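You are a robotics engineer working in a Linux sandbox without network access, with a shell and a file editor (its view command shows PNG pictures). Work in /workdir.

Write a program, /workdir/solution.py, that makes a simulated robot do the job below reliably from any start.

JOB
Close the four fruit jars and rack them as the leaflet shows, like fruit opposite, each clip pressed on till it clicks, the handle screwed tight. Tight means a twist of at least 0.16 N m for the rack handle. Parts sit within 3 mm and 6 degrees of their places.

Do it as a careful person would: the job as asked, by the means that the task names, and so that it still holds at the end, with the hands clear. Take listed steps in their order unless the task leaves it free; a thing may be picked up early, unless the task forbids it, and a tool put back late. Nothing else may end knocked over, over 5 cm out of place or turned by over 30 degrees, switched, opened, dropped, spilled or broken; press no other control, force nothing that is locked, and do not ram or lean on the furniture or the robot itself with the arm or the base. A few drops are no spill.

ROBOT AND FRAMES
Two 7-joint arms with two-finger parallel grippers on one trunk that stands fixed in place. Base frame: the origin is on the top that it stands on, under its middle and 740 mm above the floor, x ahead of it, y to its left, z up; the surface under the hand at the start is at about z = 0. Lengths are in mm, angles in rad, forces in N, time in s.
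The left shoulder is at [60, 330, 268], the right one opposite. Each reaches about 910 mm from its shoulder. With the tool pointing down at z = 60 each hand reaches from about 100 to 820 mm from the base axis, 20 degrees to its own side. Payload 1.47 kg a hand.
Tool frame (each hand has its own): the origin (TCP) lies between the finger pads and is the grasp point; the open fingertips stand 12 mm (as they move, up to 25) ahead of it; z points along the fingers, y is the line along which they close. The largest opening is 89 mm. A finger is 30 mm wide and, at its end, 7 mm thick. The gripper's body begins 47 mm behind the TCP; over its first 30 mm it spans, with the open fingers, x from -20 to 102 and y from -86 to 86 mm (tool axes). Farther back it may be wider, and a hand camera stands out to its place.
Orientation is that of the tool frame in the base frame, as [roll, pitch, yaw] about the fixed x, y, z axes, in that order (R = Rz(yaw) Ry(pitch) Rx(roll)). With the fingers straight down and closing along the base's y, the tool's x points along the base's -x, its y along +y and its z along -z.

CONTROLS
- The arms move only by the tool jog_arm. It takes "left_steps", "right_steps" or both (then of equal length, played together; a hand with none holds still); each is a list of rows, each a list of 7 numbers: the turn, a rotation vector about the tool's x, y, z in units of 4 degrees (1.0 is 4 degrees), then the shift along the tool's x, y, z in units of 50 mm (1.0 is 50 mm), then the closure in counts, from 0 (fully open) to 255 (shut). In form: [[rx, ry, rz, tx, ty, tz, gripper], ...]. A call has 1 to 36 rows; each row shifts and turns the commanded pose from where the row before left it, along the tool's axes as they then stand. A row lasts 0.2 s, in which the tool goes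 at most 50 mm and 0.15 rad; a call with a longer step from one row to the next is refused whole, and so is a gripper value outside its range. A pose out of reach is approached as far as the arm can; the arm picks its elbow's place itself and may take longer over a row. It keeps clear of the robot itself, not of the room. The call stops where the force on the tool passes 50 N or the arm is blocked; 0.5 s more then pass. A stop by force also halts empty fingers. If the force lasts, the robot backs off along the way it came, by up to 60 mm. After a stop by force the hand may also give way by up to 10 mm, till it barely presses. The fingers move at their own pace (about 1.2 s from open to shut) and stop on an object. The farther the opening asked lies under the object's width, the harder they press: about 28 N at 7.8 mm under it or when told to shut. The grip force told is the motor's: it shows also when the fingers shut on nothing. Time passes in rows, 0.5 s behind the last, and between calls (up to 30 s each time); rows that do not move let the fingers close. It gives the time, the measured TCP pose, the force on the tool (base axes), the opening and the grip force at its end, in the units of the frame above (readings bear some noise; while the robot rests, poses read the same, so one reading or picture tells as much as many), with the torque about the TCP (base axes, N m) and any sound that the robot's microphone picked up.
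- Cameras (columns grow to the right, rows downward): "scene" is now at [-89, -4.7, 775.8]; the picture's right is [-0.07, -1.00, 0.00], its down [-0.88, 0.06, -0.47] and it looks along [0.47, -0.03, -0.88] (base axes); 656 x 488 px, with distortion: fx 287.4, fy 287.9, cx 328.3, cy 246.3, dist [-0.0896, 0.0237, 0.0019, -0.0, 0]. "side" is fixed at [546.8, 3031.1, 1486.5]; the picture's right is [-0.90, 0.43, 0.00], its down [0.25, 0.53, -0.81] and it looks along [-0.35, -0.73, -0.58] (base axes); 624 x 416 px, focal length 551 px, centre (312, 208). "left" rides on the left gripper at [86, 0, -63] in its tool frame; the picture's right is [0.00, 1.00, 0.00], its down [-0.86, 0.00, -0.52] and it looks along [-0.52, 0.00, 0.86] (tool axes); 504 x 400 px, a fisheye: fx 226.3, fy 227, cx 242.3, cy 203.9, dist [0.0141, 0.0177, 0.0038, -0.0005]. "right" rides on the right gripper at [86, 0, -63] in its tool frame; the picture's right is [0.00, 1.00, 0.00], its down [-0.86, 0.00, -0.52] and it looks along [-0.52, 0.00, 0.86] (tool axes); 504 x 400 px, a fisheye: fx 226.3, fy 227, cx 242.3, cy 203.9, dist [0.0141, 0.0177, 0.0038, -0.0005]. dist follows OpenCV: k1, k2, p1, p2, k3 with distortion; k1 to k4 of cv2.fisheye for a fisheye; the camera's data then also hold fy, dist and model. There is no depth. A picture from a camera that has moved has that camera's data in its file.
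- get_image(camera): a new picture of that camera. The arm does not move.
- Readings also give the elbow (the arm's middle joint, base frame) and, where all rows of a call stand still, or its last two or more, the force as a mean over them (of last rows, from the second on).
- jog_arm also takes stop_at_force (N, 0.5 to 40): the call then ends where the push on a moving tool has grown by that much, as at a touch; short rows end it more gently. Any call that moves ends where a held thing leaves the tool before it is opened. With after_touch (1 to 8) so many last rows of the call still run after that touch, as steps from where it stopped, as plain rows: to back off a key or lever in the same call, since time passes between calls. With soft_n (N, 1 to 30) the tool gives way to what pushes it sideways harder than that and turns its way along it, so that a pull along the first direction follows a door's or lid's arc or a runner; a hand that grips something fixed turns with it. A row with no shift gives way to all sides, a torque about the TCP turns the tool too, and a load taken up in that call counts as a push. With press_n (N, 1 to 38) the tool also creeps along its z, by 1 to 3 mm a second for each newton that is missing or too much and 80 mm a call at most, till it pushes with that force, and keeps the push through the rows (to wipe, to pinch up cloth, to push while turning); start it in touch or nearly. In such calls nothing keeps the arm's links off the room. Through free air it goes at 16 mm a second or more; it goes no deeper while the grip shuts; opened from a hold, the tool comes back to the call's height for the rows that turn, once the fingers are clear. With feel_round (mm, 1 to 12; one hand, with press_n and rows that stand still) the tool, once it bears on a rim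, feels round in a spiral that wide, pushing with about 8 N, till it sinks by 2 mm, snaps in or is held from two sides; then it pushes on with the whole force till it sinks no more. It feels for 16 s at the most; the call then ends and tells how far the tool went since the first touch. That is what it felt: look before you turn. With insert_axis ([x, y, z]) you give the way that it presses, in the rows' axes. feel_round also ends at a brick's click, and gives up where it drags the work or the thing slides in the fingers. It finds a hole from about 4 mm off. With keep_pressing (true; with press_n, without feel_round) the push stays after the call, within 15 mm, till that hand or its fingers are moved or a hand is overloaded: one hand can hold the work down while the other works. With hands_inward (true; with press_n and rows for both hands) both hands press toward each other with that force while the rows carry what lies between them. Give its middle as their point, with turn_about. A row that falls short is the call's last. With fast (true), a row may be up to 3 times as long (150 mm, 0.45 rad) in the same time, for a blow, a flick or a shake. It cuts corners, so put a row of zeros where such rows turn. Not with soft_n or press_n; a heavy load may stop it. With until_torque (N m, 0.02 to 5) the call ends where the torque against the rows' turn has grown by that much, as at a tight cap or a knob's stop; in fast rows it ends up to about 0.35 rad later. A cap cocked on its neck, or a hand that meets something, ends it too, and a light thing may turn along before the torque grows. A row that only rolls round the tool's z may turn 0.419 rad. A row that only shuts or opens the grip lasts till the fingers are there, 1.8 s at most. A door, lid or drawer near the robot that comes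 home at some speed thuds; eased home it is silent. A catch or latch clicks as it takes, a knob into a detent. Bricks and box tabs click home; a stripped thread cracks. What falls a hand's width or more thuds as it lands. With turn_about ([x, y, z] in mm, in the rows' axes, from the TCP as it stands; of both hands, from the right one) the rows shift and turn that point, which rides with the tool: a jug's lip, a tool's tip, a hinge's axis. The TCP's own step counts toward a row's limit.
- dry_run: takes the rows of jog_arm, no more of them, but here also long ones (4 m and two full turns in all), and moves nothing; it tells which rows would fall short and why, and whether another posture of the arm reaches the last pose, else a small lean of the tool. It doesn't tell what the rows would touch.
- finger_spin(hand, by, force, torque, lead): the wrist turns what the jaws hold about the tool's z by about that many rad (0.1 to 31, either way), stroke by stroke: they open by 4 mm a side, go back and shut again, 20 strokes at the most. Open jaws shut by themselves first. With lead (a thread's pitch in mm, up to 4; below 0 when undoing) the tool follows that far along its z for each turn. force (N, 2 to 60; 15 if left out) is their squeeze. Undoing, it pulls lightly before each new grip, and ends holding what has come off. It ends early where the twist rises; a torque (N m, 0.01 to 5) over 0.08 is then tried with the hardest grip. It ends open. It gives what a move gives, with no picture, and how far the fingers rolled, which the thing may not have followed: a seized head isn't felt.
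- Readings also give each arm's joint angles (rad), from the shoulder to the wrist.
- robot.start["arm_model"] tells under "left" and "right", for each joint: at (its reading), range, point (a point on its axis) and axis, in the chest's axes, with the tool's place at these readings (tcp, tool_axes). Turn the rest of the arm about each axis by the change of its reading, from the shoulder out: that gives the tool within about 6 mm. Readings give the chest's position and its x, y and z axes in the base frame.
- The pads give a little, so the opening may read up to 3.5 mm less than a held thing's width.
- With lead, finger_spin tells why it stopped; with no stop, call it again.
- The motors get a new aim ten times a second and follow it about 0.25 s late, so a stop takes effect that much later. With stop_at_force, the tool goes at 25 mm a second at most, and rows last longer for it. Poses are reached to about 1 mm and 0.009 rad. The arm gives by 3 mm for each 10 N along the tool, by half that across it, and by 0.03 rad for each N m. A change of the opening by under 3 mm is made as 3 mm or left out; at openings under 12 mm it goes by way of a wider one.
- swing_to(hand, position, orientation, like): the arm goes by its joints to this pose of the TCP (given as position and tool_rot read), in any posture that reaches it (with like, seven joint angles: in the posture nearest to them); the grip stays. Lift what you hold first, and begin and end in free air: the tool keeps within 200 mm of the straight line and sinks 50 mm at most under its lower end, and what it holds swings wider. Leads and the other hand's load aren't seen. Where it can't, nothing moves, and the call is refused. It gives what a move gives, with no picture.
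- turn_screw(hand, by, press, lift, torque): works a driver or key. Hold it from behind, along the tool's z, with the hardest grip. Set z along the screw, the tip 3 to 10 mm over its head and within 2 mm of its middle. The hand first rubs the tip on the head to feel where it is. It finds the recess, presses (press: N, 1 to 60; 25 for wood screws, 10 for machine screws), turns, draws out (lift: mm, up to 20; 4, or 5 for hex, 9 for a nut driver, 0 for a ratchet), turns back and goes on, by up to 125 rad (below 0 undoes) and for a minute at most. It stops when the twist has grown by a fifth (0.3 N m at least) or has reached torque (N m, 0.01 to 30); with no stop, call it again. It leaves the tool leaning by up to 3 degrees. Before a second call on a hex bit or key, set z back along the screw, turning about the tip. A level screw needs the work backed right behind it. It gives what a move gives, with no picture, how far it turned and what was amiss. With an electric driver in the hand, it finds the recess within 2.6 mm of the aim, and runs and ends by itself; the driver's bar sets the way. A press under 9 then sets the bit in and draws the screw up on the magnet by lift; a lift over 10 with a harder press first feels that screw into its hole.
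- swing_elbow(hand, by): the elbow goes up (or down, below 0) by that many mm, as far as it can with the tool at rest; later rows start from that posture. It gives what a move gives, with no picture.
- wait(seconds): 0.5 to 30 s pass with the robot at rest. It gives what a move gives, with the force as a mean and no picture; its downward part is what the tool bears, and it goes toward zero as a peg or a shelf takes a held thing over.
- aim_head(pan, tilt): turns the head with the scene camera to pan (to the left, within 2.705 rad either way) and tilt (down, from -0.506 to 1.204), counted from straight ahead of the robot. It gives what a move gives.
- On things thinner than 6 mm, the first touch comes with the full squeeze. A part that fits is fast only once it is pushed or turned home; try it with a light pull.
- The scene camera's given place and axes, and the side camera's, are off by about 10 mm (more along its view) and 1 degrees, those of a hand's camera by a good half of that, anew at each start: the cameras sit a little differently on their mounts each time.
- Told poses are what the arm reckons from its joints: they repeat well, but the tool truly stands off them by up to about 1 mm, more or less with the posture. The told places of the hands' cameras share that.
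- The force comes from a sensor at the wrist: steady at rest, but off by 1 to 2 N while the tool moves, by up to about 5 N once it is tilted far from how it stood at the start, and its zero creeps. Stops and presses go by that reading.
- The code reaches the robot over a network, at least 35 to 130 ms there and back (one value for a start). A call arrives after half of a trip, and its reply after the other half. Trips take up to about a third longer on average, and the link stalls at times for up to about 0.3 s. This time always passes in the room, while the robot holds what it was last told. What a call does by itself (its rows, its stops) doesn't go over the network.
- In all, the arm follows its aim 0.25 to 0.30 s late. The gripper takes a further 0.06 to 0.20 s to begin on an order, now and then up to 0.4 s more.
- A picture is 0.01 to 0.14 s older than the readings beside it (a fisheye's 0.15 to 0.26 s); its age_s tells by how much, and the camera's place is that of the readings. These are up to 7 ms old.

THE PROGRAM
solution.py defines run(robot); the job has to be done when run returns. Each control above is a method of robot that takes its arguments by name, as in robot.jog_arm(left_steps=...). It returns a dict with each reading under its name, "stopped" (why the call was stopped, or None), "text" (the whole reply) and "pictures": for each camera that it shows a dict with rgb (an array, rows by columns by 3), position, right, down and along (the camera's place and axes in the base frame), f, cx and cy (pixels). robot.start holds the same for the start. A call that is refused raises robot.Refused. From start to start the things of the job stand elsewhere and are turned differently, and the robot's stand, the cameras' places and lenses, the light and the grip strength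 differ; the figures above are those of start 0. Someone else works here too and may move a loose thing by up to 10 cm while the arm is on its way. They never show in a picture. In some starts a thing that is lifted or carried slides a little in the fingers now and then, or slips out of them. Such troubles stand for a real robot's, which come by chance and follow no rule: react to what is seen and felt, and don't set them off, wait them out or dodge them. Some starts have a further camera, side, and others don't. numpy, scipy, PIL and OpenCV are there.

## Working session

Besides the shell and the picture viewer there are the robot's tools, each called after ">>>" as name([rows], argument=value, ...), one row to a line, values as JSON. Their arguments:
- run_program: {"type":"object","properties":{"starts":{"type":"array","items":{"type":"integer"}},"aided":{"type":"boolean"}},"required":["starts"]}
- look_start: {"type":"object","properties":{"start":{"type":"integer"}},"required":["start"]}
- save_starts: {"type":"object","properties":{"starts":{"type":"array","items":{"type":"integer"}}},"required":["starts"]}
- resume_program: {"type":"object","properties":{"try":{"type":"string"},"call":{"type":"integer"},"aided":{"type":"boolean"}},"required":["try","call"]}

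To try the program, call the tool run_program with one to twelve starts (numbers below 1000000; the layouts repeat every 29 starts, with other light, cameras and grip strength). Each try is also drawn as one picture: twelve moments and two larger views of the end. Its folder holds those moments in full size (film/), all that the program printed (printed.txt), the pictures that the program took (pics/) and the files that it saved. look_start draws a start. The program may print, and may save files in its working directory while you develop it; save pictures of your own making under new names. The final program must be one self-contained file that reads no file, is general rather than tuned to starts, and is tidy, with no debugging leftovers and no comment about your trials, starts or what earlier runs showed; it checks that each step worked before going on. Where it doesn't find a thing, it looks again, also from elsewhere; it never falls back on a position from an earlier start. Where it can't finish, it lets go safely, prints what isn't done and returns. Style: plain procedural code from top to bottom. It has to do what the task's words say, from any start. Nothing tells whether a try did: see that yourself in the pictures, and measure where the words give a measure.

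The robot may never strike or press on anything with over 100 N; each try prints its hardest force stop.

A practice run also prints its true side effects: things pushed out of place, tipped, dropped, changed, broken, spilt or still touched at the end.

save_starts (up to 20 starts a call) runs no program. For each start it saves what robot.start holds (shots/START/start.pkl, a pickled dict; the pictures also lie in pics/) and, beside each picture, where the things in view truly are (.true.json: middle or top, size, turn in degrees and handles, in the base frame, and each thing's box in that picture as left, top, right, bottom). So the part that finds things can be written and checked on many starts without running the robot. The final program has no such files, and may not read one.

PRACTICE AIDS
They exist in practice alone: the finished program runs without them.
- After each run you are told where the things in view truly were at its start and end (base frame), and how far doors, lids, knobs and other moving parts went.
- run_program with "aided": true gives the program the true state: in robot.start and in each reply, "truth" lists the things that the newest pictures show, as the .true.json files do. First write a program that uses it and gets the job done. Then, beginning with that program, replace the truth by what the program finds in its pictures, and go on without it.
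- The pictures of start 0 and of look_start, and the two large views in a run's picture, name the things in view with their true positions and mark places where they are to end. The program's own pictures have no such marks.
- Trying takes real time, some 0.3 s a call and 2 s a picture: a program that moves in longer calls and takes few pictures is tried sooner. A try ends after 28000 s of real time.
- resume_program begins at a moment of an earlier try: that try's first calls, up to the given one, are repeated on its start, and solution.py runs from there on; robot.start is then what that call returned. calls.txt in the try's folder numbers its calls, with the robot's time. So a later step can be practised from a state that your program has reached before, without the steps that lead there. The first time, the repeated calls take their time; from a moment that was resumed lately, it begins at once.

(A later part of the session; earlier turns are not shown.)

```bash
    options, stem = [], rot[:, 2]
    for roll in (0, -15, 15, -30, 30, -45, 45):
        closing = turn(stem, roll) @ unit(np.cross(UP, stem))
        for pitch in (30, 15, 0, -20, -40):
            approach = turn(closing, pitch) @ np.cross(closing, stem)
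            for length in (90, 70, 50, 35):
                for depth in (7, 3):
                    cost = abs(roll) / 25 + (30 - pitch) / 30 + (90 - length) / 30 + (7 - depth) / 5
                    grips = pinches(at + length * stem + depth * approach, closing, approach, 10, 22, cost)
                    options += [o for o in grips if (o["p"] - at - length * stem) @ approach > -23.5]
    return options


def grips_of(part):
    return {"clip": clip_grips, "handle": handle_grips}.get(part["kind"], round_grips)(part)


def as_load(part, option, p, r):
    """How a part sits in a tool that has shut on it at the pose (p, r)."""
    at, rot = frame_of(part)
    load = {"kind": part["kind"], "size": option["size"], "opening": option["opening"], "level": part["kind"] in JARS}
    return seated(load, (at - p) @ r, r.T @ rot)


def seated(load, at, rot):
    balls = balls_of(load["kind"])
    return {**load, "at": at, "rot": rot, "balls": np.c_[at + balls[:, :3] @ rot.T, balls[:, 3]]}


# ---------------------------------------------------------------- places

def all_round(at, rot, cost=0.0, step=30):
    """A place (at, rot, cost) for a part, turned every way about the upright."""
    return [(at, turn(UP, yaw) @ rot, cost) for yaw in range(0, 360, step)]


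def free_spots(part, upright):
    """Places on the bare bench within easy reach, for a part as it lies or stood upright."""
    grid = bench_grid((140, 560), (-520, 380), 20, 15).reshape(-1, 3)
    room = 55 + gap_to_room(grid[:, None], np.array([55.0]), [part])
    reach = {side: np.linalg.norm(grid[:, :2] - (60, side * 330), axis=1) for side in (-1, 1)}
    cost = ((95 - room) / 10 + np.linalg.norm(grid - world["rack"]["at"], axis=1) / 250
            + sum(weight * (np.maximum(0, reach[side] - 540) + np.maximum(0, 280 - reach[side])) / 60
                  for side, weight in ((-1, 1.0), (1, 0.3))))
    spots = []
    for i in np.argsort(cost):
        if room[i] > 45 and on_bench(grid[i], 50) and all(apart(grid[i], spot) > 70 for spot, _ in spots):
            spots.append((grid[i], cost[i]))
    at, rot = (0 * UP, np.eye(3)) if upright else frame_of(part)
    if part["kind"] == "handle" and not upright:
        rot, at = Rotation.align_vectors([unit(rot[:, 2] * (1, 1, 0))], [rot[:, 2]])[0].as_matrix() @ rot, 10 * UP
    middle = balls_of(part["kind"])[:, :3].mean(0) * (0, 0, 1)
    return [(at_height(spot - turned @ middle, at[2] if part["kind"] != "ring" else 0), turned, cost)
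            for spot, cost in spots[:6] for _, turned, _ in all_round(at, rot)]


def put_options(load, places, skip=()):
    """The tool poses that hold the load a little above each of the places, where it has room."""
    options = []
    for number, (at, rot, cost) in enumerate(places):
        r = rot @ load["rot"].T
        options.append({"p": at - r @ load["at"] + 8 * UP, "r": r, "back": (HOVER - 8) * UP, "cost": cost,
                        "opening": load["opening"], "place": number})
    if not options:
        return []
    p, r = (np.array([option[key] for option in options]) for key in "pr")
    room = gap_to_room(*place_balls(load["balls"], p, r), [world["rack"], *skip])
    return [option for option, gap in zip(options, room) if gap > 8]


def plan_pick(part, places, final):
    """The hand, and its grips best first, that can take a part and put it at one of the places."""
    grips = [option for option in grips_of(part) if option["final"] or not final]
    skip = [part] + (parts_of("board") if part["kind"] == "ring" else [])
    plans = []
    for hand in sorted(HANDS, key=lambda hand: hand != state["working"]):
        if not state[hand]["mount"].any() or (plans and plans[0][2] < 4):
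            continue
        good, puts = [], {}
        for option in rank_poses(hand, grips, skip):
            if option["number"] not in puts and len(puts) < (4 if good else 12):
                load = as_load(part, option, option["p"], option["r"])
                puts[option["number"]] = rank_poses(hand, put_options(load, places, [part]), [part], most=24)
            if puts.get(option["number"]):
                good.append({**option, "cost": option["cost"] + puts[option["number"]][0]["cost"] / 2})
        if good:
            good.sort(key=lambda option: option["cost"])
            plans.append((hand, good, good[0]["cost"] + (hand != state["working"])))
    return min(plans, key=lambda plan: plan[2])[:2] if plans else None


# ---------------------------------------------------------------- picking up and setting down

def see_again(view, part):
    """The part as a close view shows it, near where it was thought to be; None if it isn't there."""
    kind = part["kind"]
    if kind == "clip":
        seen = fit_clip([view], (*part["at"][:2], part["yaw"]), part["standing"], 6)
        return seen if seen["score"] > 0.2 else None
    if kind != "handle":
        seen = fit_round([view], kind, part["at"], 12, 6 * (kind == "ring"))
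        return seen if seen["score"] > 0.25 else None
    bar = blue_blob(view, part["at"], 50)
    if bar is None or apart(bar[0], part["at"]) > 12:
        return None
    if not part["standing"]:
        return part if apart(bar[0], part["at"]) < 4 else None
    foot = fit_round([view], "foot", at_height(bar[0], 0), 4.6)
    yaw = part["yaw"] + (bar[1] - part["yaw"] + 90) % 180 - 90
    return {**part, "at": at_height((foot["at"] if foot["score"] > 0.4 else bar[0]), HANDLE_LENGTH), "yaw": yaw}


def check_grip(hand):
    load = state[hand]["load"]
    if abs(reading(hand, "grip_width") - load["size"]) > 3.5:
        raise Trouble(f"the {load['kind']} isn't in the fingers")


def pick(hand, part, grips):
    """Take a part with the first of the grips that can be reached, after a last look at it."""
    take_turn(hand)
    grip(hand, grips[0]["opening"])
    option = hover_at(hand, grips, f"the {part['kind']}")
    if part["kind"] == "handle" and part["standing"]:
        grip(hand, OPEN)
    seen = see_again(take_view(hand), part)
    if seen is None:
        forget(part)
        search_near(hand, part["at"], part["kind"])
        raise Trouble(f"the {part['kind']} isn't where it was")
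    (old_at, old_rot), (at, rot) = frame_of(part), frame_of({**part, **seen, "yaw": seen.get("yaw", part.get("yaw", 0))})
    part.update(seen)
    p, r = at + rot @ old_rot.T @ (option["p"] - old_at), rot @ old_rot.T @ option["r"]
    if np.linalg.norm(p - option["p"]) > option["gap"] + 3:
        raise Trouble(f"the {part['kind']} has moved")
    if state[hand]["opening"] != option["opening"]:
        grip(hand, option["opening"])
    state["retreat"] = p + option["back"]
    glide(hand, p + option["back"], r)
    settle(hand, p - 7 * r[:, 2], r)
    if feel(hand, (12 if option["rests"] else 7) * r[:, 2], 3):
        shift(hand, -0.4 * r[:, 2])
    if (pose(hand)[0] - p) @ r[:, 2] < (-5 if option["rests"] else -3):
        raise Trouble(f"the fingers landed on the {part['kind']}")
    grip(hand, 0)
    forget(part)
    state[hand]["load"] = as_load(part, option, *((p, r) if option["rests"] else pose(hand)))
    check_grip(hand)
    shift(hand, option["back"], step=12.0)
    state["retreat"] = None
    check_grip(hand)


def carry_to(hand, places, what, extra_cost=lambda q: 0):
    """Bring the load over the best of the places, and return that place's number."""
    ranked = rank_poses(hand, put_options(state[hand]["load"], places))
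    option = hover_at(hand, sorted(ranked, key=lambda option: option["cost"] + extra_cost(option["q"])), what)
    check_grip(hand)
    return option["place"]


def lower(hand, at, rot, clear, slack, search=()):
    """Lower the load from clear above its place until it rests there; where it lands high, try beside that."""
    load = state[hand]["load"]
    r = rot @ load["rot"].T
    for aside in [0 * UP, *search]:
        p = at + aside - r @ load["at"]
        state["retreat"] = p + HOVER * UP
        glide(hand, at_height(p, max(state[hand]["aim"][0][2], p[2] + clear)), r)
        settle(hand, p + clear * UP, r, load["at"])
        check_grip(hand)
        touched = feel(hand, -(clear + 5) * UP, 2.5)
        if not touched:
            raise Trouble(f"the {load['kind']} finds nothing to rest on")
        if pose(hand)[0][2] - p[2] < slack:
            return
    raise Trouble(f"the {load['kind']} won't go down into its place")


def let_go(hand, opening):
    """Open the fingers and draw them back along their own line."""
    state[hand]["load"] = None
    grip(hand, opening)
    shift(hand, -HOVER * state[hand]["aim"][1][:, 2], step=12.0)
    state["retreat"] = None


def set_down(hand, places):
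    """Put the load on the bench at one of the places; it is a known part again."""
    load = state[hand]["load"]
    at, rot, _ = places[carry_to(hand, places, "a free spot")]
    take_view(hand)
    lower(hand, at, rot, 10, 8)
    p, r = pose(hand)
    part = part_at(load["kind"], p + r @ load["at"], r @ load["rot"])
    if part["kind"] == "handle":
        grip(hand, load["size"] + 5)
    let_go(hand, load["opening"] + 14 * (part["kind"] == "handle"))
    world["parts"].append(part)
    return part


def fetch(part, places):
    """Pick up a part so that it can be put at one of the places, by way of a free spot if need be."""
    for _ in range(3):
        goal = places if part.get("standing", True) else free_spots(part, True)
        plan = plan_pick(part, goal, True)
        if not plan:
            goal = free_spots(part, False)
            plan = plan_pick(part, goal, False)
        if not plan:
            raise Trouble(f"no hand can take the {part['kind']}")
        pick(plan[0], part, plan[1])
        if goal is places:
            return plan[0]
        part = set_down(plan[0], goal)
    raise Trouble(f"the {part['kind']} can't be brought to its place")
EOF
cat > src/p7_job.py <<'EOF'


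# ---------------------------------------------------------------- the steps of the job

def loose_part(kind):
    """The loose part of a kind to try next, looked for if none is known."""
    for thorough in (False, True):
        if not parts_of(kind):
            search_for(kind, thorough)
    if not parts_of(kind):
        raise Trouble(f"no {kind} is to be seen")
    part = min(parts_of(kind), key=lambda part: (part.get("tries", 0), not part.get("standing"), part["at"][1]))
    part["tries"] = part.get("tries", 0) + 1
    return part


def without_load(view):
    """A copy of a view in which the thing in the fingers is blanked out."""
    p, r = view["pose"]
    centres, radii = place_balls(state[view["hand"]]["load"]["balls"], p[None], r[None])
    colour = view["colour"].copy()
    colour[covered(view, centres[0], radii + 2)] = np.nan
    return {**view, "colour": colour}


def bring_to_rack(hand, places, extra_cost=lambda q: 0):
    """Bring the load over one of the places that places() gives, and see where that is now."""
    for _ in range(3):
        before = world["rack"]["at"]
        number = carry_to(hand, places(), "the rack", extra_cost)
        view = take_view(hand)
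        if not see_rack([without_load(view)], 10):
            views = [without_load(view) for view in look_round(hand, before, 380)]
            find_rack(views)
            see_rack(views, 20)
        if apart(before, world["rack"]["at"]) < 12:
            return view, *places()[number][:2]
    raise Trouble("the rack doesn't stay put")


def hops(spacing):
    return [*circle(spacing, 0, 6), *circle(1.85 * spacing, 0, 12)]


def add_round(socket, kind):
    """Put a jar into a socket, or a ring or a lid onto the jar in it."""
    height = 77 if kind == "ring" else SEATS[kind]

    def places():
        return all_round(at_height(sockets()[socket], height), np.eye(3))

    hand = fetch(loose_part(kind), places())
    view, at, rot = bring_to_rack(hand, places)
    if kind in JARS:
        lower(hand, at, rot, 16, 4, hops(1.6))
    else:
        lower(hand, at, rot, 12, 4)
    let_go(hand, 17 if kind == "ring" else 72)
    take_view(hand)
    world["rack"]["stacks"][socket].append(kind)


def press_home(hand):
    """Press down, giving way sideways, until the clip clicks."""
    rest = np.array(reading(hand, "force"))
    for _ in range(40):
        push = np.array(reading(hand, "force")) - rest
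        reply = shift(hand, at_height(0.15 * push, -1.5 if push[2] < 38 else -0.7))
        if reply.get("heard"):
            glide(hand, pose(hand)[0])
            return
        if reply["stopped"] or push[2] > 46:
            break
    glide(hand, pose(hand)[0])
    raise Trouble("the clip doesn't click")


def add_clip(socket, kind):
    """Press a clip onto the lid in a socket, lying the way the leaflet shows."""
    def places():
        return all_round(at_height(sockets()[socket], SEATS[kind] + 1.4), turn(UP, world["rack"]["yaw"] + 90), step=180)

    hand = fetch(loose_part(kind), places())
    view, at, rot = bring_to_rack(hand, places)
    lower(hand, at, rot, 32, 4)
    press_home(hand)
    let_go(hand, 30)
    take_view(hand)
    world["rack"]["stacks"][socket].append(kind)


def spin(hand, pivot, degrees, step=8.0, **options):
    """Turn the tool clockwise about the upright through pivot; tells whether the turn was stopped."""
    p, r = state[hand]["aim"]
    n = int(np.ceil(abs(degrees) / step))
    rows = [[*(-UP @ r * degrees / n / 4).tolist(), 0, 0, 0, counts(state[hand]["opening"])]] * n
    reply = command("jog_arm", **{f"{hand}_steps": rows}, turn_about=((pivot - p) @ r).tolist(), **options)
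    swung = turn(UP, -degrees)
    state[hand]["aim"] = (at_height(pivot + swung @ (p - pivot), pose(hand)[0][2]), swung @ r)
    if reply["stopped"]:
        state[hand]["aim"] = pose(hand)
    return bool(reply["stopped"])


def screw_down(hand, pivot):
    """Turn the handle on the stud, half a turn at a grip, until it is tight."""
    top, slack = pose(hand)[0][2], reading(hand, "moment")[2]
    stroke = min(280, np.degrees(2.7 - state[hand]["arm"]["side"] * 0 - joints(hand)[6]))
    for _ in range(14):
        if spin(hand, pivot, stroke, 8.0 if stroke > 180 else 5.0, press_n=4, until_torque=0.09):
            for _ in range(14):
                spin(hand, pivot, 3, press_n=6)
                if reading(hand, "moment")[2] - slack >= 0.24:
                    return top - pose(hand)[0][2]
        grip(hand, 86)
        slack = reading(hand, "moment")[2]
        p, r = pose(hand)
        glide(hand, at_height(pivot, p[2]), turn(UP, bearing(-r[:, 0])) @ DOWN)
        spin(hand, pivot, -180)
        settle(hand, at_height(pivot, p[2]), state[hand]["aim"][1])
        grip(hand, 0)
        check_grip(hand)
        stroke = min(180, np.degrees(2.8 - joints(hand)[6]))
    raise Trouble("the handle doesn't come tight")


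def add_handle():
    """Set the handle on the stud in the rack's middle and screw it tight."""
    def places():
        return all_round(at_height(world["rack"]["at"], 21.8), np.eye(3), step=20)

    hand = fetch(loose_part("handle"), places())
    load, (p, r) = state[hand]["load"], pose(hand)
    foot = fit_round([take_view(hand)], "foot", p + r @ load["at"], 6)
    if foot["score"] > 0.4:
        at, bar = (foot["at"] - p) @ r, load["at"] + HANDLE_LENGTH * load["rot"][:, 2]
        lean = Rotation.align_vectors([unit(bar * (1, 0, 1) - at)], [load["rot"][:, 2]])[0].as_matrix()
        state[hand]["load"] = load = seated(load, at, lean @ load["rot"])
    view, at, rot = bring_to_rack(hand, places, lambda q: 2 * abs(q[6] + 2.5))
    lower(hand, at, rot, 11, 3.5, hops(1.3))
    p, r = pose(hand)
    sunk = screw_down(hand, at_height(state[hand]["aim"][0] + r @ load["at"], 0))
    let_go(hand, 60)
    world["parts"].append({**part_at("handle", at_height(at, 17), rot)})
    world["tight"] = True
    print("sunk", sunk)


# ---------------------------------------------------------------- the job

def recover():
    """Get the working hand free and empty, with what it held set down on the bench."""
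    hand = state["working"]
    load = state[hand]["load"]
    state[hand]["aim"] = pose(hand)
    if load and abs(reading(hand, "grip_width") - load["size"]) > 3.5:
        grip(hand, load["opening"])
        state[hand]["load"] = load = None
    if state["retreat"] is not None:
        glide(hand, state["retreat"], step=12.0)
        state["retreat"] = None
    if load:
        p, r = pose(hand)
        part = part_at(load["kind"], p + r @ load["at"], r @ load["rot"])
        set_down(hand, free_spots(part, part["standing"]))


def persist(step, *arguments):
    """Do a step, starting it over when something goes wrong."""
    for attempts_left in range(5, -1, -1):
        try:
            if attempts_left < 5:
                recover()
            return step(*arguments)
        except Trouble as trouble:
            print(f"Starting a step over: {trouble}.")
    raise Trouble("too many attempts")


def begin(robot):
    """Take over the robot's state, and get a first idea of the room from the pictures at the start."""
    state.update(robot=robot, reading=robot.start, working=None, retreat=None)
    for hand in HANDS:
        state[hand] = {"arm": load_arm(robot.start, hand), "aim": pose(hand), "rest": joints(hand),
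                       "opening": OPEN, "load": None, "mount": np.zeros(6)}
    map_room([make_view(hand, robot.start["pictures"][hand]) for hand in HANDS])
    rack = {"kind": "rack", "at": np.array([300.0, -150, 0]), "yaw": 0.0, "stacks": [[], [], [], []]}
    world.update(rack=rack, parts=[rack], tight=False, heights=np.full(bench_grid(*CLUTTER_AREA, CELL).shape[:2], 150.0))
    clear_clutter([])


def do_job():
    stacks = world["rack"]["stacks"]
    for layer, kinds in enumerate((JARS * 2, ("ring",) * 4, ("lid",) * 4, ("clip",) * 4)):
        for socket, kind in enumerate(kinds):
            if len(stacks[socket]) == layer:
                persist(add_clip if kind == "clip" else add_round, socket, kind)
    persist(add_handle)
    park(state["working"])


def run(robot):
    begin(robot)
    try:
        persist(survey)
        do_job()
    except Trouble as trouble:
        print("Not done:", trouble)
EOF
python - <<'EOF'
def sub(f,a,b):
    s=open(f).read(); assert a in s,(f,a); open(f,'w').write(s.replace(a,b,1))
sub('/workdir/src/p1_motion.py','''SEATS = {''','''JARS = ("cherry", "plum")
SEATS = {''')
EOF
cat > log.py <<'EOF'


# ================= dev only
import pickle as _pk, time as _tm, inspect as _in, os as _os, copy as _cp
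_LOG=[]; _CALLS=[]; _CK=[]
def _tag(): return '/'.join([f.function for f in _in.stack()[2:14] if f.function not in('w','run','<module>','persist','do_job','_run_code','run_path','_run_module_code','_run_module_as_main')][::-1])
_mk=make_view
def make_view(hand,picture):
    v=_mk(hand,picture); v['n']=len(_LOG)
    _LOG.append(dict(hand=hand,picture=picture,reading={k:x for k,x in state['reading'].items() if k not in('pictures','text','truth')},mount=state[hand]['mount'].copy(),
        tag=_tag(),truth=state.get('truth'),load=_cp.deepcopy(state[hand]['load']),parts=_cp.deepcopy(world.get('parts')),call=len(_CALLS)))
    return v
_cmd=command
def command(name,**a):
    r=_cmd(name,**a)
    if 'truth' in r: state['truth']=r['truth']
    h=state['working']
    _CALLS.append(dict(name=name,tag=_tag(),hand=h,reading={k:x for k,x in r.items() if k not in('pictures','text','truth')},truth=r.get('truth'),load=_cp.deepcopy(state[h]['load']) if h else None))
    if r.get('heard') or (r.get('stopped') and 'changed by as much' not in r['stopped']): print('   !',r.get('time'),_CALLS[-1]['tag'],r.get('heard'),(r.get('stopped') or '')[:110],file=_OUT)
    return r
def _r(x):
    if isinstance(x,dict): return {k:_r(v) for k,v in x.items() if k in('kind','at','yaw','standing','score','cost','gap','opening','size')}
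    if isinstance(x,np.ndarray): return np.round(x,1).tolist()
    if isinstance(x,(float,np.floating)): return round(float(x),2)
    if isinstance(x,(list,tuple)): return [_r(v) for v in x[:3]]
    return x
def _wrap(name,text):
    f=globals()[name]
    def w(*a,**k):
        t=_tm.process_time()
        try: out=f(*a,**k)
        except Trouble as e: print(f"{state['reading']['time']:.0f}",name,'TROUBLE',e,file=_OUT); raise
        print(f"{state['reading']['time']:.0f} v{len(_LOG)}",name,text(a,out),f'[{_tm.process_time()-t:.1f}s]',file=_OUT,flush=True); return out
    globals()[name]=w
_OUT=open('trace.txt','w')
_wrap('see_again',lambda a,o:(_r(a[1]),'->',_r(o)))
_wrap('plan_pick',lambda a,o:(a[0]['kind'],a[2],o and (o[0],_r(o[1][0]),'tilt',round(np.degrees(np.arccos(-o[1][0]['r'][2,2]))))))
_wrap('see_rack',lambda a,o:(o,_r(world['rack'])))
_wrap('lower',lambda a,o:(_r(a[1]),'got',_r(pose(a[0])[0]+pose(a[0])[1]@state[a[0]]['load']['at'])))
_wrap('pick',lambda a,o:(_r(state[a[0]]['load']),reading(a[0],'grip_width')))
_wrap('calibrate',lambda a,o:(a[0],len(o),np.round(state[a[0]]['mount'],3).tolist(),_r(world['rack'])))
_wrap('take_stock',lambda a,o:[_r(p) for p in world['parts']])
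_wrap('note_clips',lambda a,o:[_r(p) for p in parts_of('clip')])
_wrap('press_home',lambda a,o:(max(c['reading'][a[0]+'_force'][2] for c in _CALLS[-3:]),_r(pose(a[0])[0])))
_wrap('screw_down',lambda a,o:(_r(o),reading(a[0],'moment')))
_ps=persist
def persist(step,*a):
    _CK.append(_pk.dumps(dict(time=state['reading']['time'],step=(step.__name__,a),state={k:({j:y for j,y in x.items() if j!='rays'} if k in HANDS else x) for k,x in state.items() if k not in('robot','reading','truth')},world={k:x for k,x in world.items() if k!='clutter'})))
    print(f"== ck{len(_CK)-1} {state['reading']['time']}",step.__name__,a,file=_OUT,flush=True)
    return _ps(step,*a)
_run=run
def run(robot):
    t=_tm.time()
    try:
        if robot.start['time']>1:
            d,k=open('/workdir/resume.txt').read().split(); c=_pk.loads(_pk.load(open(f'/workdir/runs/{d}/log.pkl','rb'))['ck'][int(k)])
            state.update(c['state'],robot=robot,reading=robot.start); world.update(c['world']); clear_clutter([]); finish() if 'finish' in globals() else do_job()
        else: _run(robot)
    finally:
        print('real',round(_tm.time()-t),'cpu',round(_tm.process_time()),file=_OUT,flush=True)
        _pk.dump(dict(start={k:x for k,x in robot.start.items() if k!='pictures'},log=_LOG,calls=_CALLS,ck=_CK,mounts={h:state[h]['mount'] for h in HANDS},arms={h:state[h]['arm'] for h in HANDS},wood={h:state[h].get('wood') for h in HANDS},world=world),open('log.pkl','wb'))
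EOF
cat > mk.sh <<'EOF'
cd /workdir; cat src/p*.py log.py > solution.py; python -m pyflakes solution.py 2>/dev/null; python -c "compile(open('solution.py').read(),'s','exec')"
EOF
sh mk.sh
cat > t9.py <<'EOF'
exec(open('dev.py').read())
for d in('024_start5','024_start12','024_start14','024_start4'):
    V=load_run(d); W=[v for v in V if 'overview' in v['tag']]; map_room(W); t=time.time()
    rack={"kind": "rack", "at": np.array([300.0, -150, 0]), "yaw": 0.0, "stacks": [[], [], [], []]}; world.update(rack=rack,parts=[rack]); find_rack(W)
    f,_=fit_holes([v for v in V if 'calib' in v['tag']][-1],(*rack['at'][:2],0),(25,25,45)); rack.update(at=at_height(f,0),yaw=f[2])
    take_stock(W); print(d,round(time.time()-t,1),[(p['kind'],round(p.get('score',0),2)) for p in world['parts']])
    note_clips([blank_leaflets(v) for v in V if v['tag'].endswith('run/look_at')],(0,710),(-world['bench']['edge']-30,0))
    state['working']='right'
    for h,s in(('left',1),('right',-1)):
        state[h]['rest']=joints(h)
    state['right']['rest']=[v for v in V if v['hand']=='left'][-1]['reading']['right_joint angles']
    for p in list(world['parts']):
        if p['kind'] in('rack','board'): continue
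        t=time.time(); k=p['kind']
        goal=all_round(at_height(sockets()[0],SEATS.get(k,22)),np.eye(3)) if p.get('standing',True) else free_spots(p,True)
        plan=plan_pick(p,goal,True); how='direct'
        if not plan: plan=plan_pick(p,free_spots(p,False),False); how='relay'
        o=plan and plan[1][0]
        print('  ',k,np.round(p['at']),how,plan and (plan[0],round(o['cost'],1),round(o['gap'],1),o['size'],o['opening'],round(np.degrees(np.arccos(-o['r'][2,2])))),round(time.time()-t,1))
EOF
python t9.py
```

```text
024_start5 4.2 [('rack', 0), ('cherry', 0.63), ('cherry', 0.6), ('plum', 0.68), ('plum', 0.65), ('lid', 0.79), ('lid', 0.78), ('lid', 0.77), ('lid', 0.76), ('ring', 0.69), ('ring', 0.67), ('ring', 0.65), ('ring', 0.63), ('handle', 0.51), ('board', 0)]
   cherry [315. -15.   0.] direct ('right', np.float64(0.9), np.float64(40.0), 56.8, 76, 0) 0.4
   cherry [184. -85.   0.] direct ('right', np.float64(1.9), np.float64(36.3), 56.8, 76, 0) 0.4
   plum [408.  98.   0.] direct ('right', np.float64(1.1), np.float64(40.0), 56.8, 76, 0) 0.4
   plum [ 209. -424.    0.] direct ('right', np.float64(3.4), np.float64(35.1), 56.8, 76, 15) 0.4
   lid [310.  73.   0.] direct ('right', np.float64(1.5), np.float64(11.7), 56.8, 76, 0) 0.4
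   lid [273. -96.   0.] direct ('right', np.float64(1.7), np.float64(17.6), 56.8, 76, 0) 0.4
   lid [196.  77.   0.] direct ('right', np.float64(0.9), np.float64(39.2), 56.8, 76, 0) 0.4
   lid [428. -99.   0.] direct ('right', np.float64(0.9), np.float64(39.2), 56.8, 76, 0) 0.4
   ring [ 397. -569.   14.] direct ('right', np.float64(1.0), np.float64(40.0), 10.4, 22, 0) 0.3
   ring [ 307. -569.   15.] direct ('right', np.float64(1.0), np.float64(40.0), 10.4, 22, 0) 0.3
   ring [ 397. -479.   14.] direct ('right', np.float64(0.9), np.float64(40.0), 10.4, 22, 0) 0.3
   ring [ 307. -479.   14.] direct ('right', np.float64(1.6), np.float64(25.7), 10.4, 22, 0) 0.3
   handle [ 497. -580.    8.] direct ('right', np.float64(3.3), np.float64(23.8), 10, 22, 17) 0.4
   clip [ 607. -578.    0.] direct ('right', np.float64(4.2), np.float64(30.5), 64.4, 78, 15) 0.4
   clip [ 243. -695.    0.] direct ('right', np.float64(4.1), np.float64(21.6), 64.4, 78, 22) 0.4
   clip [ 130. -529.    0.] direct ('right', np.float64(4.0), np.float64(14.8), 64.4, 78, 30) 0.4
   clip [ 494. -684.    0.] relay ('right', np.float64(4.4), np.float64(14.1), 64.4, 78, 0) 0.9
024_start12 4.3 [('rack', 0), ('cherry', 0.72), ('cherry', 0.7), ('plum', 0.87), ('plum', 0.71), ('lid', 0.84), ('lid', 0.83), ('lid', 0.83), ('lid', 0.81), ('ring', 0.75), ('ring', 0.74), ('ring', 0.72), ('ring', 0.7), ('handle', 0.51), ('board', 0)]
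   cherry [277. 172.   0.] direct ('right', np.float64(3.0), np.float64(4.8), 56.8, 76, 0) 0.4
   cherry [ 168. -302.    0.] direct ('right', np.float64(4.3), np.float64(40.0), 56.8, 76, 30) 0.9
   plum [298.  14.   0.] direct ('right', np.float64(0.9), np.float64(40.0), 56.8, 76, 0) 0.4
   plum [146. -18.   0.] direct ('right', np.float64(1.3), np.float64(40.0), 56.8, 76, 0) 0.4
   lid [449.  93.   0.] direct ('right', np.float64(1.1), np.float64(30.4), 56.8, 76, 0) 0.4
   lid [334. -93.   0.] direct ('right', np.float64(1.0), np.float64(31.1), 56.8, 76, 0) 0.4
   lid [ 208. -129.    0.] direct ('right', np.float64(2.3), np.float64(39.2), 56.8, 76, 0) 0.4
   lid [495. -86.   0.] direct ('right', np.float64(1.2), np.float64(29.3), 56.8, 76, 0) 0.4
   ring [ 398. -481.   17.] direct ('right', np.float64(1.0), np.float64(37.6), 10.4, 22, 0) 0.3
   ring [ 308. -481.   17.] direct ('right', np.float64(1.6), np.float64(25.4), 10.4, 22, 0) 0.3
   ring [ 398. -571.   17.] direct ('right', np.float64(1.1), np.float64(31.2), 10.4, 22, 0) 0.3
   ring [ 309. -571.   18.] direct ('right', np.float64(1.1), np.float64(25.4), 10.4, 22, 0) 0.3
   handle [ 328. -611.   22.] direct ('right', np.float64(4.9), np.float64(17.0), 10, 22, 24) 0.7
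   clip [ 105. -456.    0.] direct ('right', np.float64(4.5), np.float64(23.1), 64.4, 78, 30) 0.4
   clip [ 495. -656.    0.] direct ('right', np.float64(8.1), np.float64(6.5), 14.8, 26, 22) 0.4
   clip [ 496. -455.    0.] direct ('right', np.float64(5.1), np.float64(10.6), 64.4, 78, 22) 0.3
   clip [ 508. -567.    0.] relay ('right', np.float64(3.4), np.float64(14.9), 64.4, 78, 22) 0.8
024_start14 4.3 [('rack', 0), ('cherry', 0.67), ('cherry', 0.53), ('plum', 0.72), ('plum', 0.6), ('lid', 0.8), ('lid', 0.78), ('lid', 0.78), ('lid', 0.78), ('ring', 0.82), ('ring', 0.8), ('ring', 0.77), ('ring', 0.77), ('handle', 0.73), ('board', 0)]
   cherry [243.  99.   0.] direct ('right', np.float64(1.0), np.float64(40.0), 56.8, 76, 0) 0.4
   cherry [138. 184.   0.] direct ('right', np.float64(2.3), np.float64(40.0), 56.8, 76, 15) 0.5
   plum [383. 129.   0.] direct ('right', np.float64(1.0), np.float64(40.0), 56.8, 76, 0) 0.4
   plum [252. -33.   0.] direct ('right', np.float64(1.0), np.float64(40.0), 56.8, 76, 0) 0.4
   lid [322. 252.   0.] direct ('right', np.float64(1.0), np.float64(38.8), 56.8, 76, 0) 0.4
   lid [493. 202.   0.] direct ('right', np.float64(1.3), np.float64(33.3), 56.8, 76, 0) 0.4
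   lid [421. 293.   0.] direct ('right', np.float64(2.3), np.float64(32.4), 56.8, 76, 15) 0.4
   lid [492.  90.   0.] direct ('right', np.float64(1.5), np.float64(24.6), 56.8, 76, 0) 0.4
   ring [ 398. -281.   17.] direct ('right', np.float64(1.0), np.float64(40.0), 10.4, 22, 0) 0.3
   ring [ 309. -280.   17.] direct ('right', np.float64(2.0), np.float64(34.0), 10.4, 22, 0) 0.3
   ring [ 309. -370.   16.] direct ('right', np.float64(2.2), np.float64(34.0), 10.4, 22, 0) 0.3
   ring [ 399. -370.   16.] direct ('right', np.float64(1.0), np.float64(40.0), 10.4, 22, 0) 0.3
   handle [ 426. -519.   12.] direct ('right', np.float64(5.8), np.float64(16.7), 10, 22, 30) 0.6
   clip [ 184. -325.    0.] relay ('left', np.float64(5.0), np.float64(30.1), 64.4, 78, 15) 1.3
   clip [ 602. -415.    0.] direct ('right', np.float64(5.0), np.float64(16.3), 64.4, 78, 15) 0.3
   clip [ 494. -363.    0.] direct ('right', np.float64(4.6), np.float64(10.4), 64.4, 78, 22) 0.4
   clip [ 502. -451.    0.] direct ('right', np.float64(4.1), np.float64(12.1), 64.4, 78, 30) 0.4
024_start4 4.3 [('rack', 0), ('cherry', 0.66), ('cherry', 0.63), ('plum', 0.63), ('plum', 0.54), ('lid', 0.76), ('lid', 0.74), ('lid', 0.72), ('lid', 0.71), ('ring', 0.81), ('ring', 0.78), ('ring', 0.77), ('ring', 0.76), ('handle', 0.58), ('board', 0)]
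   cherry [ 149. -209.    0.] direct ('right', np.float64(4.4), np.float64(30.7), 56.8, 76, 30) 1.1
   cherry [165.  20.   0.] direct ('right', np.float64(1.0), np.float64(40.0), 56.8, 76, 0) 0.4
   plum [136. 236.   0.] direct ('right', np.float64(3.8), np.float64(33.8), 56.8, 76, 30) 0.5
   plum [291. -25.   0.] direct ('right', np.float64(0.9), np.float64(40.0), 56.8, 76, 0) 0.4
   lid [371. 176.   0.] direct ('right', np.float64(1.0), np.float64(39.1), 56.8, 76, 0) 0.3
   lid [277. 197.   0.] direct ('right', np.float64(1.4), np.float64(15.8), 56.8, 76, 0) 0.3
   lid [443. -26.   0.] direct ('right', np.float64(1.0), np.float64(29.0), 56.8, 76, 0) 0.4
   lid [387.  65.   0.] direct ('right', np.float64(1.0), np.float64(37.1), 56.8, 76, 0) 0.4
   ring [ 327. -384.   16.] direct ('right', np.float64(1.6), np.float64(40.0), 10.4, 22, 0) 0.3
   ring [ 324. -474.   15.] direct ('right', np.float64(1.2), np.float64(40.0), 10.4, 22, 0) 0.3
   ring [ 235. -471.   16.] direct ('right', np.float64(2.5), np.float64(24.4), 10.4, 22, 0) 0.3
   ring [ 237. -381.   16.] relay None 0.2
   handle [ 171. -370.   14.] direct ('right', np.float64(7.8), np.float64(2.3), 10, 22, 37) 1.2
   clip [ 175. -278.    0.] relay ('right', np.float64(7.0), np.float64(7.1), 64.4, 78, 22) 0.9
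   clip [ 534. -541.    0.] direct ('right', np.float64(5.0), np.float64(20.7), 64.4, 78, 15) 0.3
   clip [ 452. -470.    0.] relay ('right', np.float64(4.4), np.float64(30.2), 13.5, 26, 0) 0.9
   clip [ 446. -405.    0.] direct ('right', np.float64(1.2), np.float64(19.4), 14.8, 28, 0) 0.1
```

>>> run_program(starts=[0,5,14], aided=true)

```text
start 0: the program ran to its end; ended at 970 s after 661 calls; force stops 0; side effects: none; picture: runs/029_start0/film.png
truly, at the start (base frame, mm): preserving rack middle [414.0, -76.0, 15.0], turned -93.0 degrees; cherry jar middle [229.0, -4.0, 35.0], turned 7.0 degrees; rubber ring middle [319.0, -286.0, 18.0], turned -89.0 degrees; glass lid middle [245.0, 129.0, 7.0], turned 82.0 degrees; yellow plum jar middle [141.0, -62.0, 35.0], turned -44.0 degrees; rubber ring middle [321.0, -376.0, 18.0], turned -89.0 degrees; glass lid middle [281.0, 316.0, 7.0], turned -94.0 degrees; cherry jar middle [424.0, 327.0, 35.0], turned -137.0 degrees; rubber ring middle [409.0, -284.0, 18.0], turned -89.0 degrees; glass lid middle [368.0, 116.0, 7.0], turned 90.0 degrees; yellow plum jar middle [147.0, 145.0, 35.0], turned 39.0 degrees; rubber ring middle [411.0, -374.0, 18.0], turned -89.0 degrees; glass lid middle [390.0, 220.0, 7.0], turned -173.0 degrees; spring clip middle [598.0, -358.0, 8.0], turned 96.0 degrees; spring clip middle [504.0, -257.0, 8.0], turned -68.0 degrees; spring clip middle [426.0, -494.0, 8.0], turned -141.0 degrees
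truly, at the end (base frame, mm): preserving rack middle [414.0, -76.0, 15.0], turned -93.0 degrees; cherry jar middle [461.0, -35.0, 43.0], turned 6.0 degrees; rubber ring middle [368.0, -117.0, 70.0], turned -55.0 degrees; glass lid middle [374.0, -31.0, 78.0], turned 39.0 degrees; yellow plum jar middle [374.0, -31.0, 43.0], turned -84.0 degrees; rubber ring middle [461.0, -36.0, 70.0], turned -23.0 degrees; glass lid middle [456.0, -124.0, 78.0], turned 175.0 degrees; cherry jar middle [368.0, -117.0, 43.0], turned -167.0 degrees; rubber ring middle [456.0, -124.0, 70.0], turned -60.0 degrees; glass lid middle [462.0, -36.0, 78.0], turned 60.0 degrees; yellow plum jar middle [456.0, -123.0, 43.0], turned -25.0 degrees; rubber ring middle [374.0, -31.0, 70.0], turned -32.0 degrees; glass lid middle [367.0, -117.0, 78.0], turned -143.0 degrees; spring clip middle [374.0, -31.0, 79.0], turned -93.0 degrees; spring clip middle [368.0, -117.0, 79.0], turned -94.0 degrees; spring clip middle [426.0, -494.0, 8.0], turned -141.0 degrees
Starting a step over: the cherry won't go down into its place.
Starting a step over: the plum isn't in the fingers.
Starting a step over: no hand can take the clip.
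Starting a step over: no hand can take the clip.
Starting a step over: no hand can take the clip.
Starting a step over: no hand can take the clip.
Starting a step over: no hand can take the clip.
Starting a step over: no hand can take the clip.
Starting a step over: no hand can take the clip.
Not done: too many attempts

start 5: the program ran to its end; ended at 1017 s after 667 calls; force stops 0; side effects: canning clip2 is still touched; picture: runs/029_start5/film.png
truly, at the start (base frame, mm): preserving rack middle [419.0, -271.0, 15.0], turned -81.0 degrees; cherry jar middle [187.0, -86.0, 35.0], turned 178.0 degrees; rubber ring middle [309.0, -480.0, 18.0], turned -90.0 degrees; glass lid middle [197.0, 75.0, 7.0], turned 14.0 degrees; yellow plum jar middle [211.0, -424.0, 35.0], turned -60.0 degrees; rubber ring middle [309.0, -570.0, 18.0], turned -90.0 degrees; glass lid middle [313.0, 72.0, 7.0], turned -1.0 degrees; cherry jar middle [317.0, -16.0, 35.0], turned -88.0 degrees; rubber ring middle [399.0, -480.0, 18.0], turned -90.0 degrees; glass lid middle [276.0, -98.0, 7.0], turned -178.0 degrees; yellow plum jar middle [409.0, 97.0, 35.0], turned -140.0 degrees; rubber ring middle [399.0, -570.0, 18.0], turned -90.0 degrees; glass lid middle [430.0, -101.0, 7.0], turned -143.0 degrees; spring clip middle [125.0, -529.0, 8.0], turned 79.0 degrees; spring clip middle [242.0, -701.0, 8.0], turned 171.0 degrees; spring clip middle [610.0, -570.0, 8.0], turned -23.0 degrees
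truly, at the end (base frame, mm): preserving rack middle [419.0, -271.0, 15.0], turned -81.0 degrees; cherry jar middle [455.0, -219.0, 43.0], turned -152.0 degrees; rubber ring middle [469.0, -306.0, 70.0], turned -60.0 degrees; glass lid middle [468.0, -305.0, 78.0], turned -46.0 degrees; yellow plum jar middle [469.0, -306.0, 43.0], turned 29.0 degrees; rubber ring middle [455.0, -219.0, 70.0], turned -35.0 degrees; glass lid middle [383.0, -319.0, 78.0], turned -62.0 degrees; cherry jar middle [383.0, -320.0, 43.0], turned -57.0 degrees; rubber ring middle [383.0, -319.0, 70.0], turned -61.0 degrees; glass lid middle [369.0, -234.0, 78.0], turned 152.0 degrees; yellow plum jar middle [370.0, -234.0, 43.0], turned 71.0 degrees; rubber ring middle [369.0, -235.0, 70.0], turned -34.0 degrees; glass lid middle [455.0, -218.0, 78.0], turned -175.0 degrees; spring clip middle [370.0, -431.0, 16.0], turned 123.0 degrees; spring clip middle [455.0, -219.0, 79.0], turned 99.0 degrees; spring clip middle [383.0, -317.0, 104.0], turned -87.0 degrees
Starting a step over: the plum isn't in the fingers.
Starting a step over: the arm falls short.
Starting a step over: stopped (right hand): the held thing left the tool; the commanded pose is now the measured one.
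Starting a step over: the clip won't go down into its place.
Starting a step over: the clip won't go down into its place.
Starting a step over: the clip won't go down into its place.
Starting a step over: the clip won't go down into its place.
Not done: too many attempts

start 14: the program ran to its end; ended at 473 s after 351 calls; force stops 0; side effects: canning jar1 is still touched; picture: runs/029_start14/film.png
truly, at the start (base frame, mm): preserving rack middle [426.0, -86.0, 15.0], turned -88.0 degrees; cherry jar middle [245.0, 99.0, 35.0], turned -115.0 degrees; rubber ring middle [309.0, -280.0, 18.0], turned -90.0 degrees; glass lid middle [325.0, 252.0, 7.0], turned -168.0 degrees; yellow plum jar middle [254.0, -32.0, 35.0], turned 52.0 degrees; rubber ring middle [309.0, -370.0, 18.0], turned -90.0 degrees; glass lid middle [422.0, 294.0, 7.0], turned 5.0 degrees; cherry jar middle [142.0, 185.0, 35.0], turned 172.0 degrees; rubber ring middle [399.0, -280.0, 18.0], turned -90.0 degrees; glass lid middle [494.0, 90.0, 7.0], turned -91.0 degrees; yellow plum jar middle [385.0, 130.0, 35.0], turned -26.0 degrees; rubber ring middle [399.0, -370.0, 18.0], turned -90.0 degrees; glass lid middle [495.0, 203.0, 7.0], turned -104.0 degrees; spring clip middle [609.0, -417.0, 8.0], turned -115.0 degrees; spring clip middle [498.0, -356.0, 8.0], turned -22.0 degrees; spring clip middle [192.0, -324.0, 8.0], turned -85.0 degrees
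truly, at the end (base frame, mm): preserving rack middle [426.0, -86.0, 15.0], turned -88.0 degrees; cherry jar middle [468.0, -41.0, 43.0], turned -115.0 degrees; rubber ring middle [309.0, -280.0, 18.0], turned -90.0 degrees; glass lid middle [325.0, 252.0, 7.0], turned -168.0 degrees; yellow plum jar middle [300.0, 59.0, 36.0], turned 86.0 degrees; rubber ring middle [309.0, -370.0, 18.0], turned -90.0 degrees; glass lid middle [422.0, 294.0, 7.0], turned 5.0 degrees; cherry jar middle [384.0, -133.0, 43.0], turned 143.0 degrees; rubber ring middle [399.0, -280.0, 18.0], turned -90.0 degrees; glass lid middle [494.0, 90.0, 7.0], turned -91.0 degrees; yellow plum jar middle [381.0, -44.0, 43.0], turned -117.0 degrees; rubber ring middle [399.0, -370.0, 18.0], turned -90.0 degrees; glass lid middle [495.0, 203.0, 7.0], turned -104.0 degrees; spring clip middle [609.0, -417.0, 8.0], turned -115.0 degrees; spring clip middle [498.0, -356.0, 8.0], turned -22.0 degrees; spring clip middle [192.0, -324.0, 8.0], turned -85.0 degrees
Starting a step over: the plum isn't in the fingers.
Starting a step over: the plum won't go down into its place.
Starting a step over: the plum won't go down into its place.
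Starting a step over: the plum won't go down into its place.
Starting a step over: the plum won't go down into its place.
Starting a step over: the plum won't go down into its place.
Starting a step over: the plum won't go down into its place.
Not done: too many attempts
```

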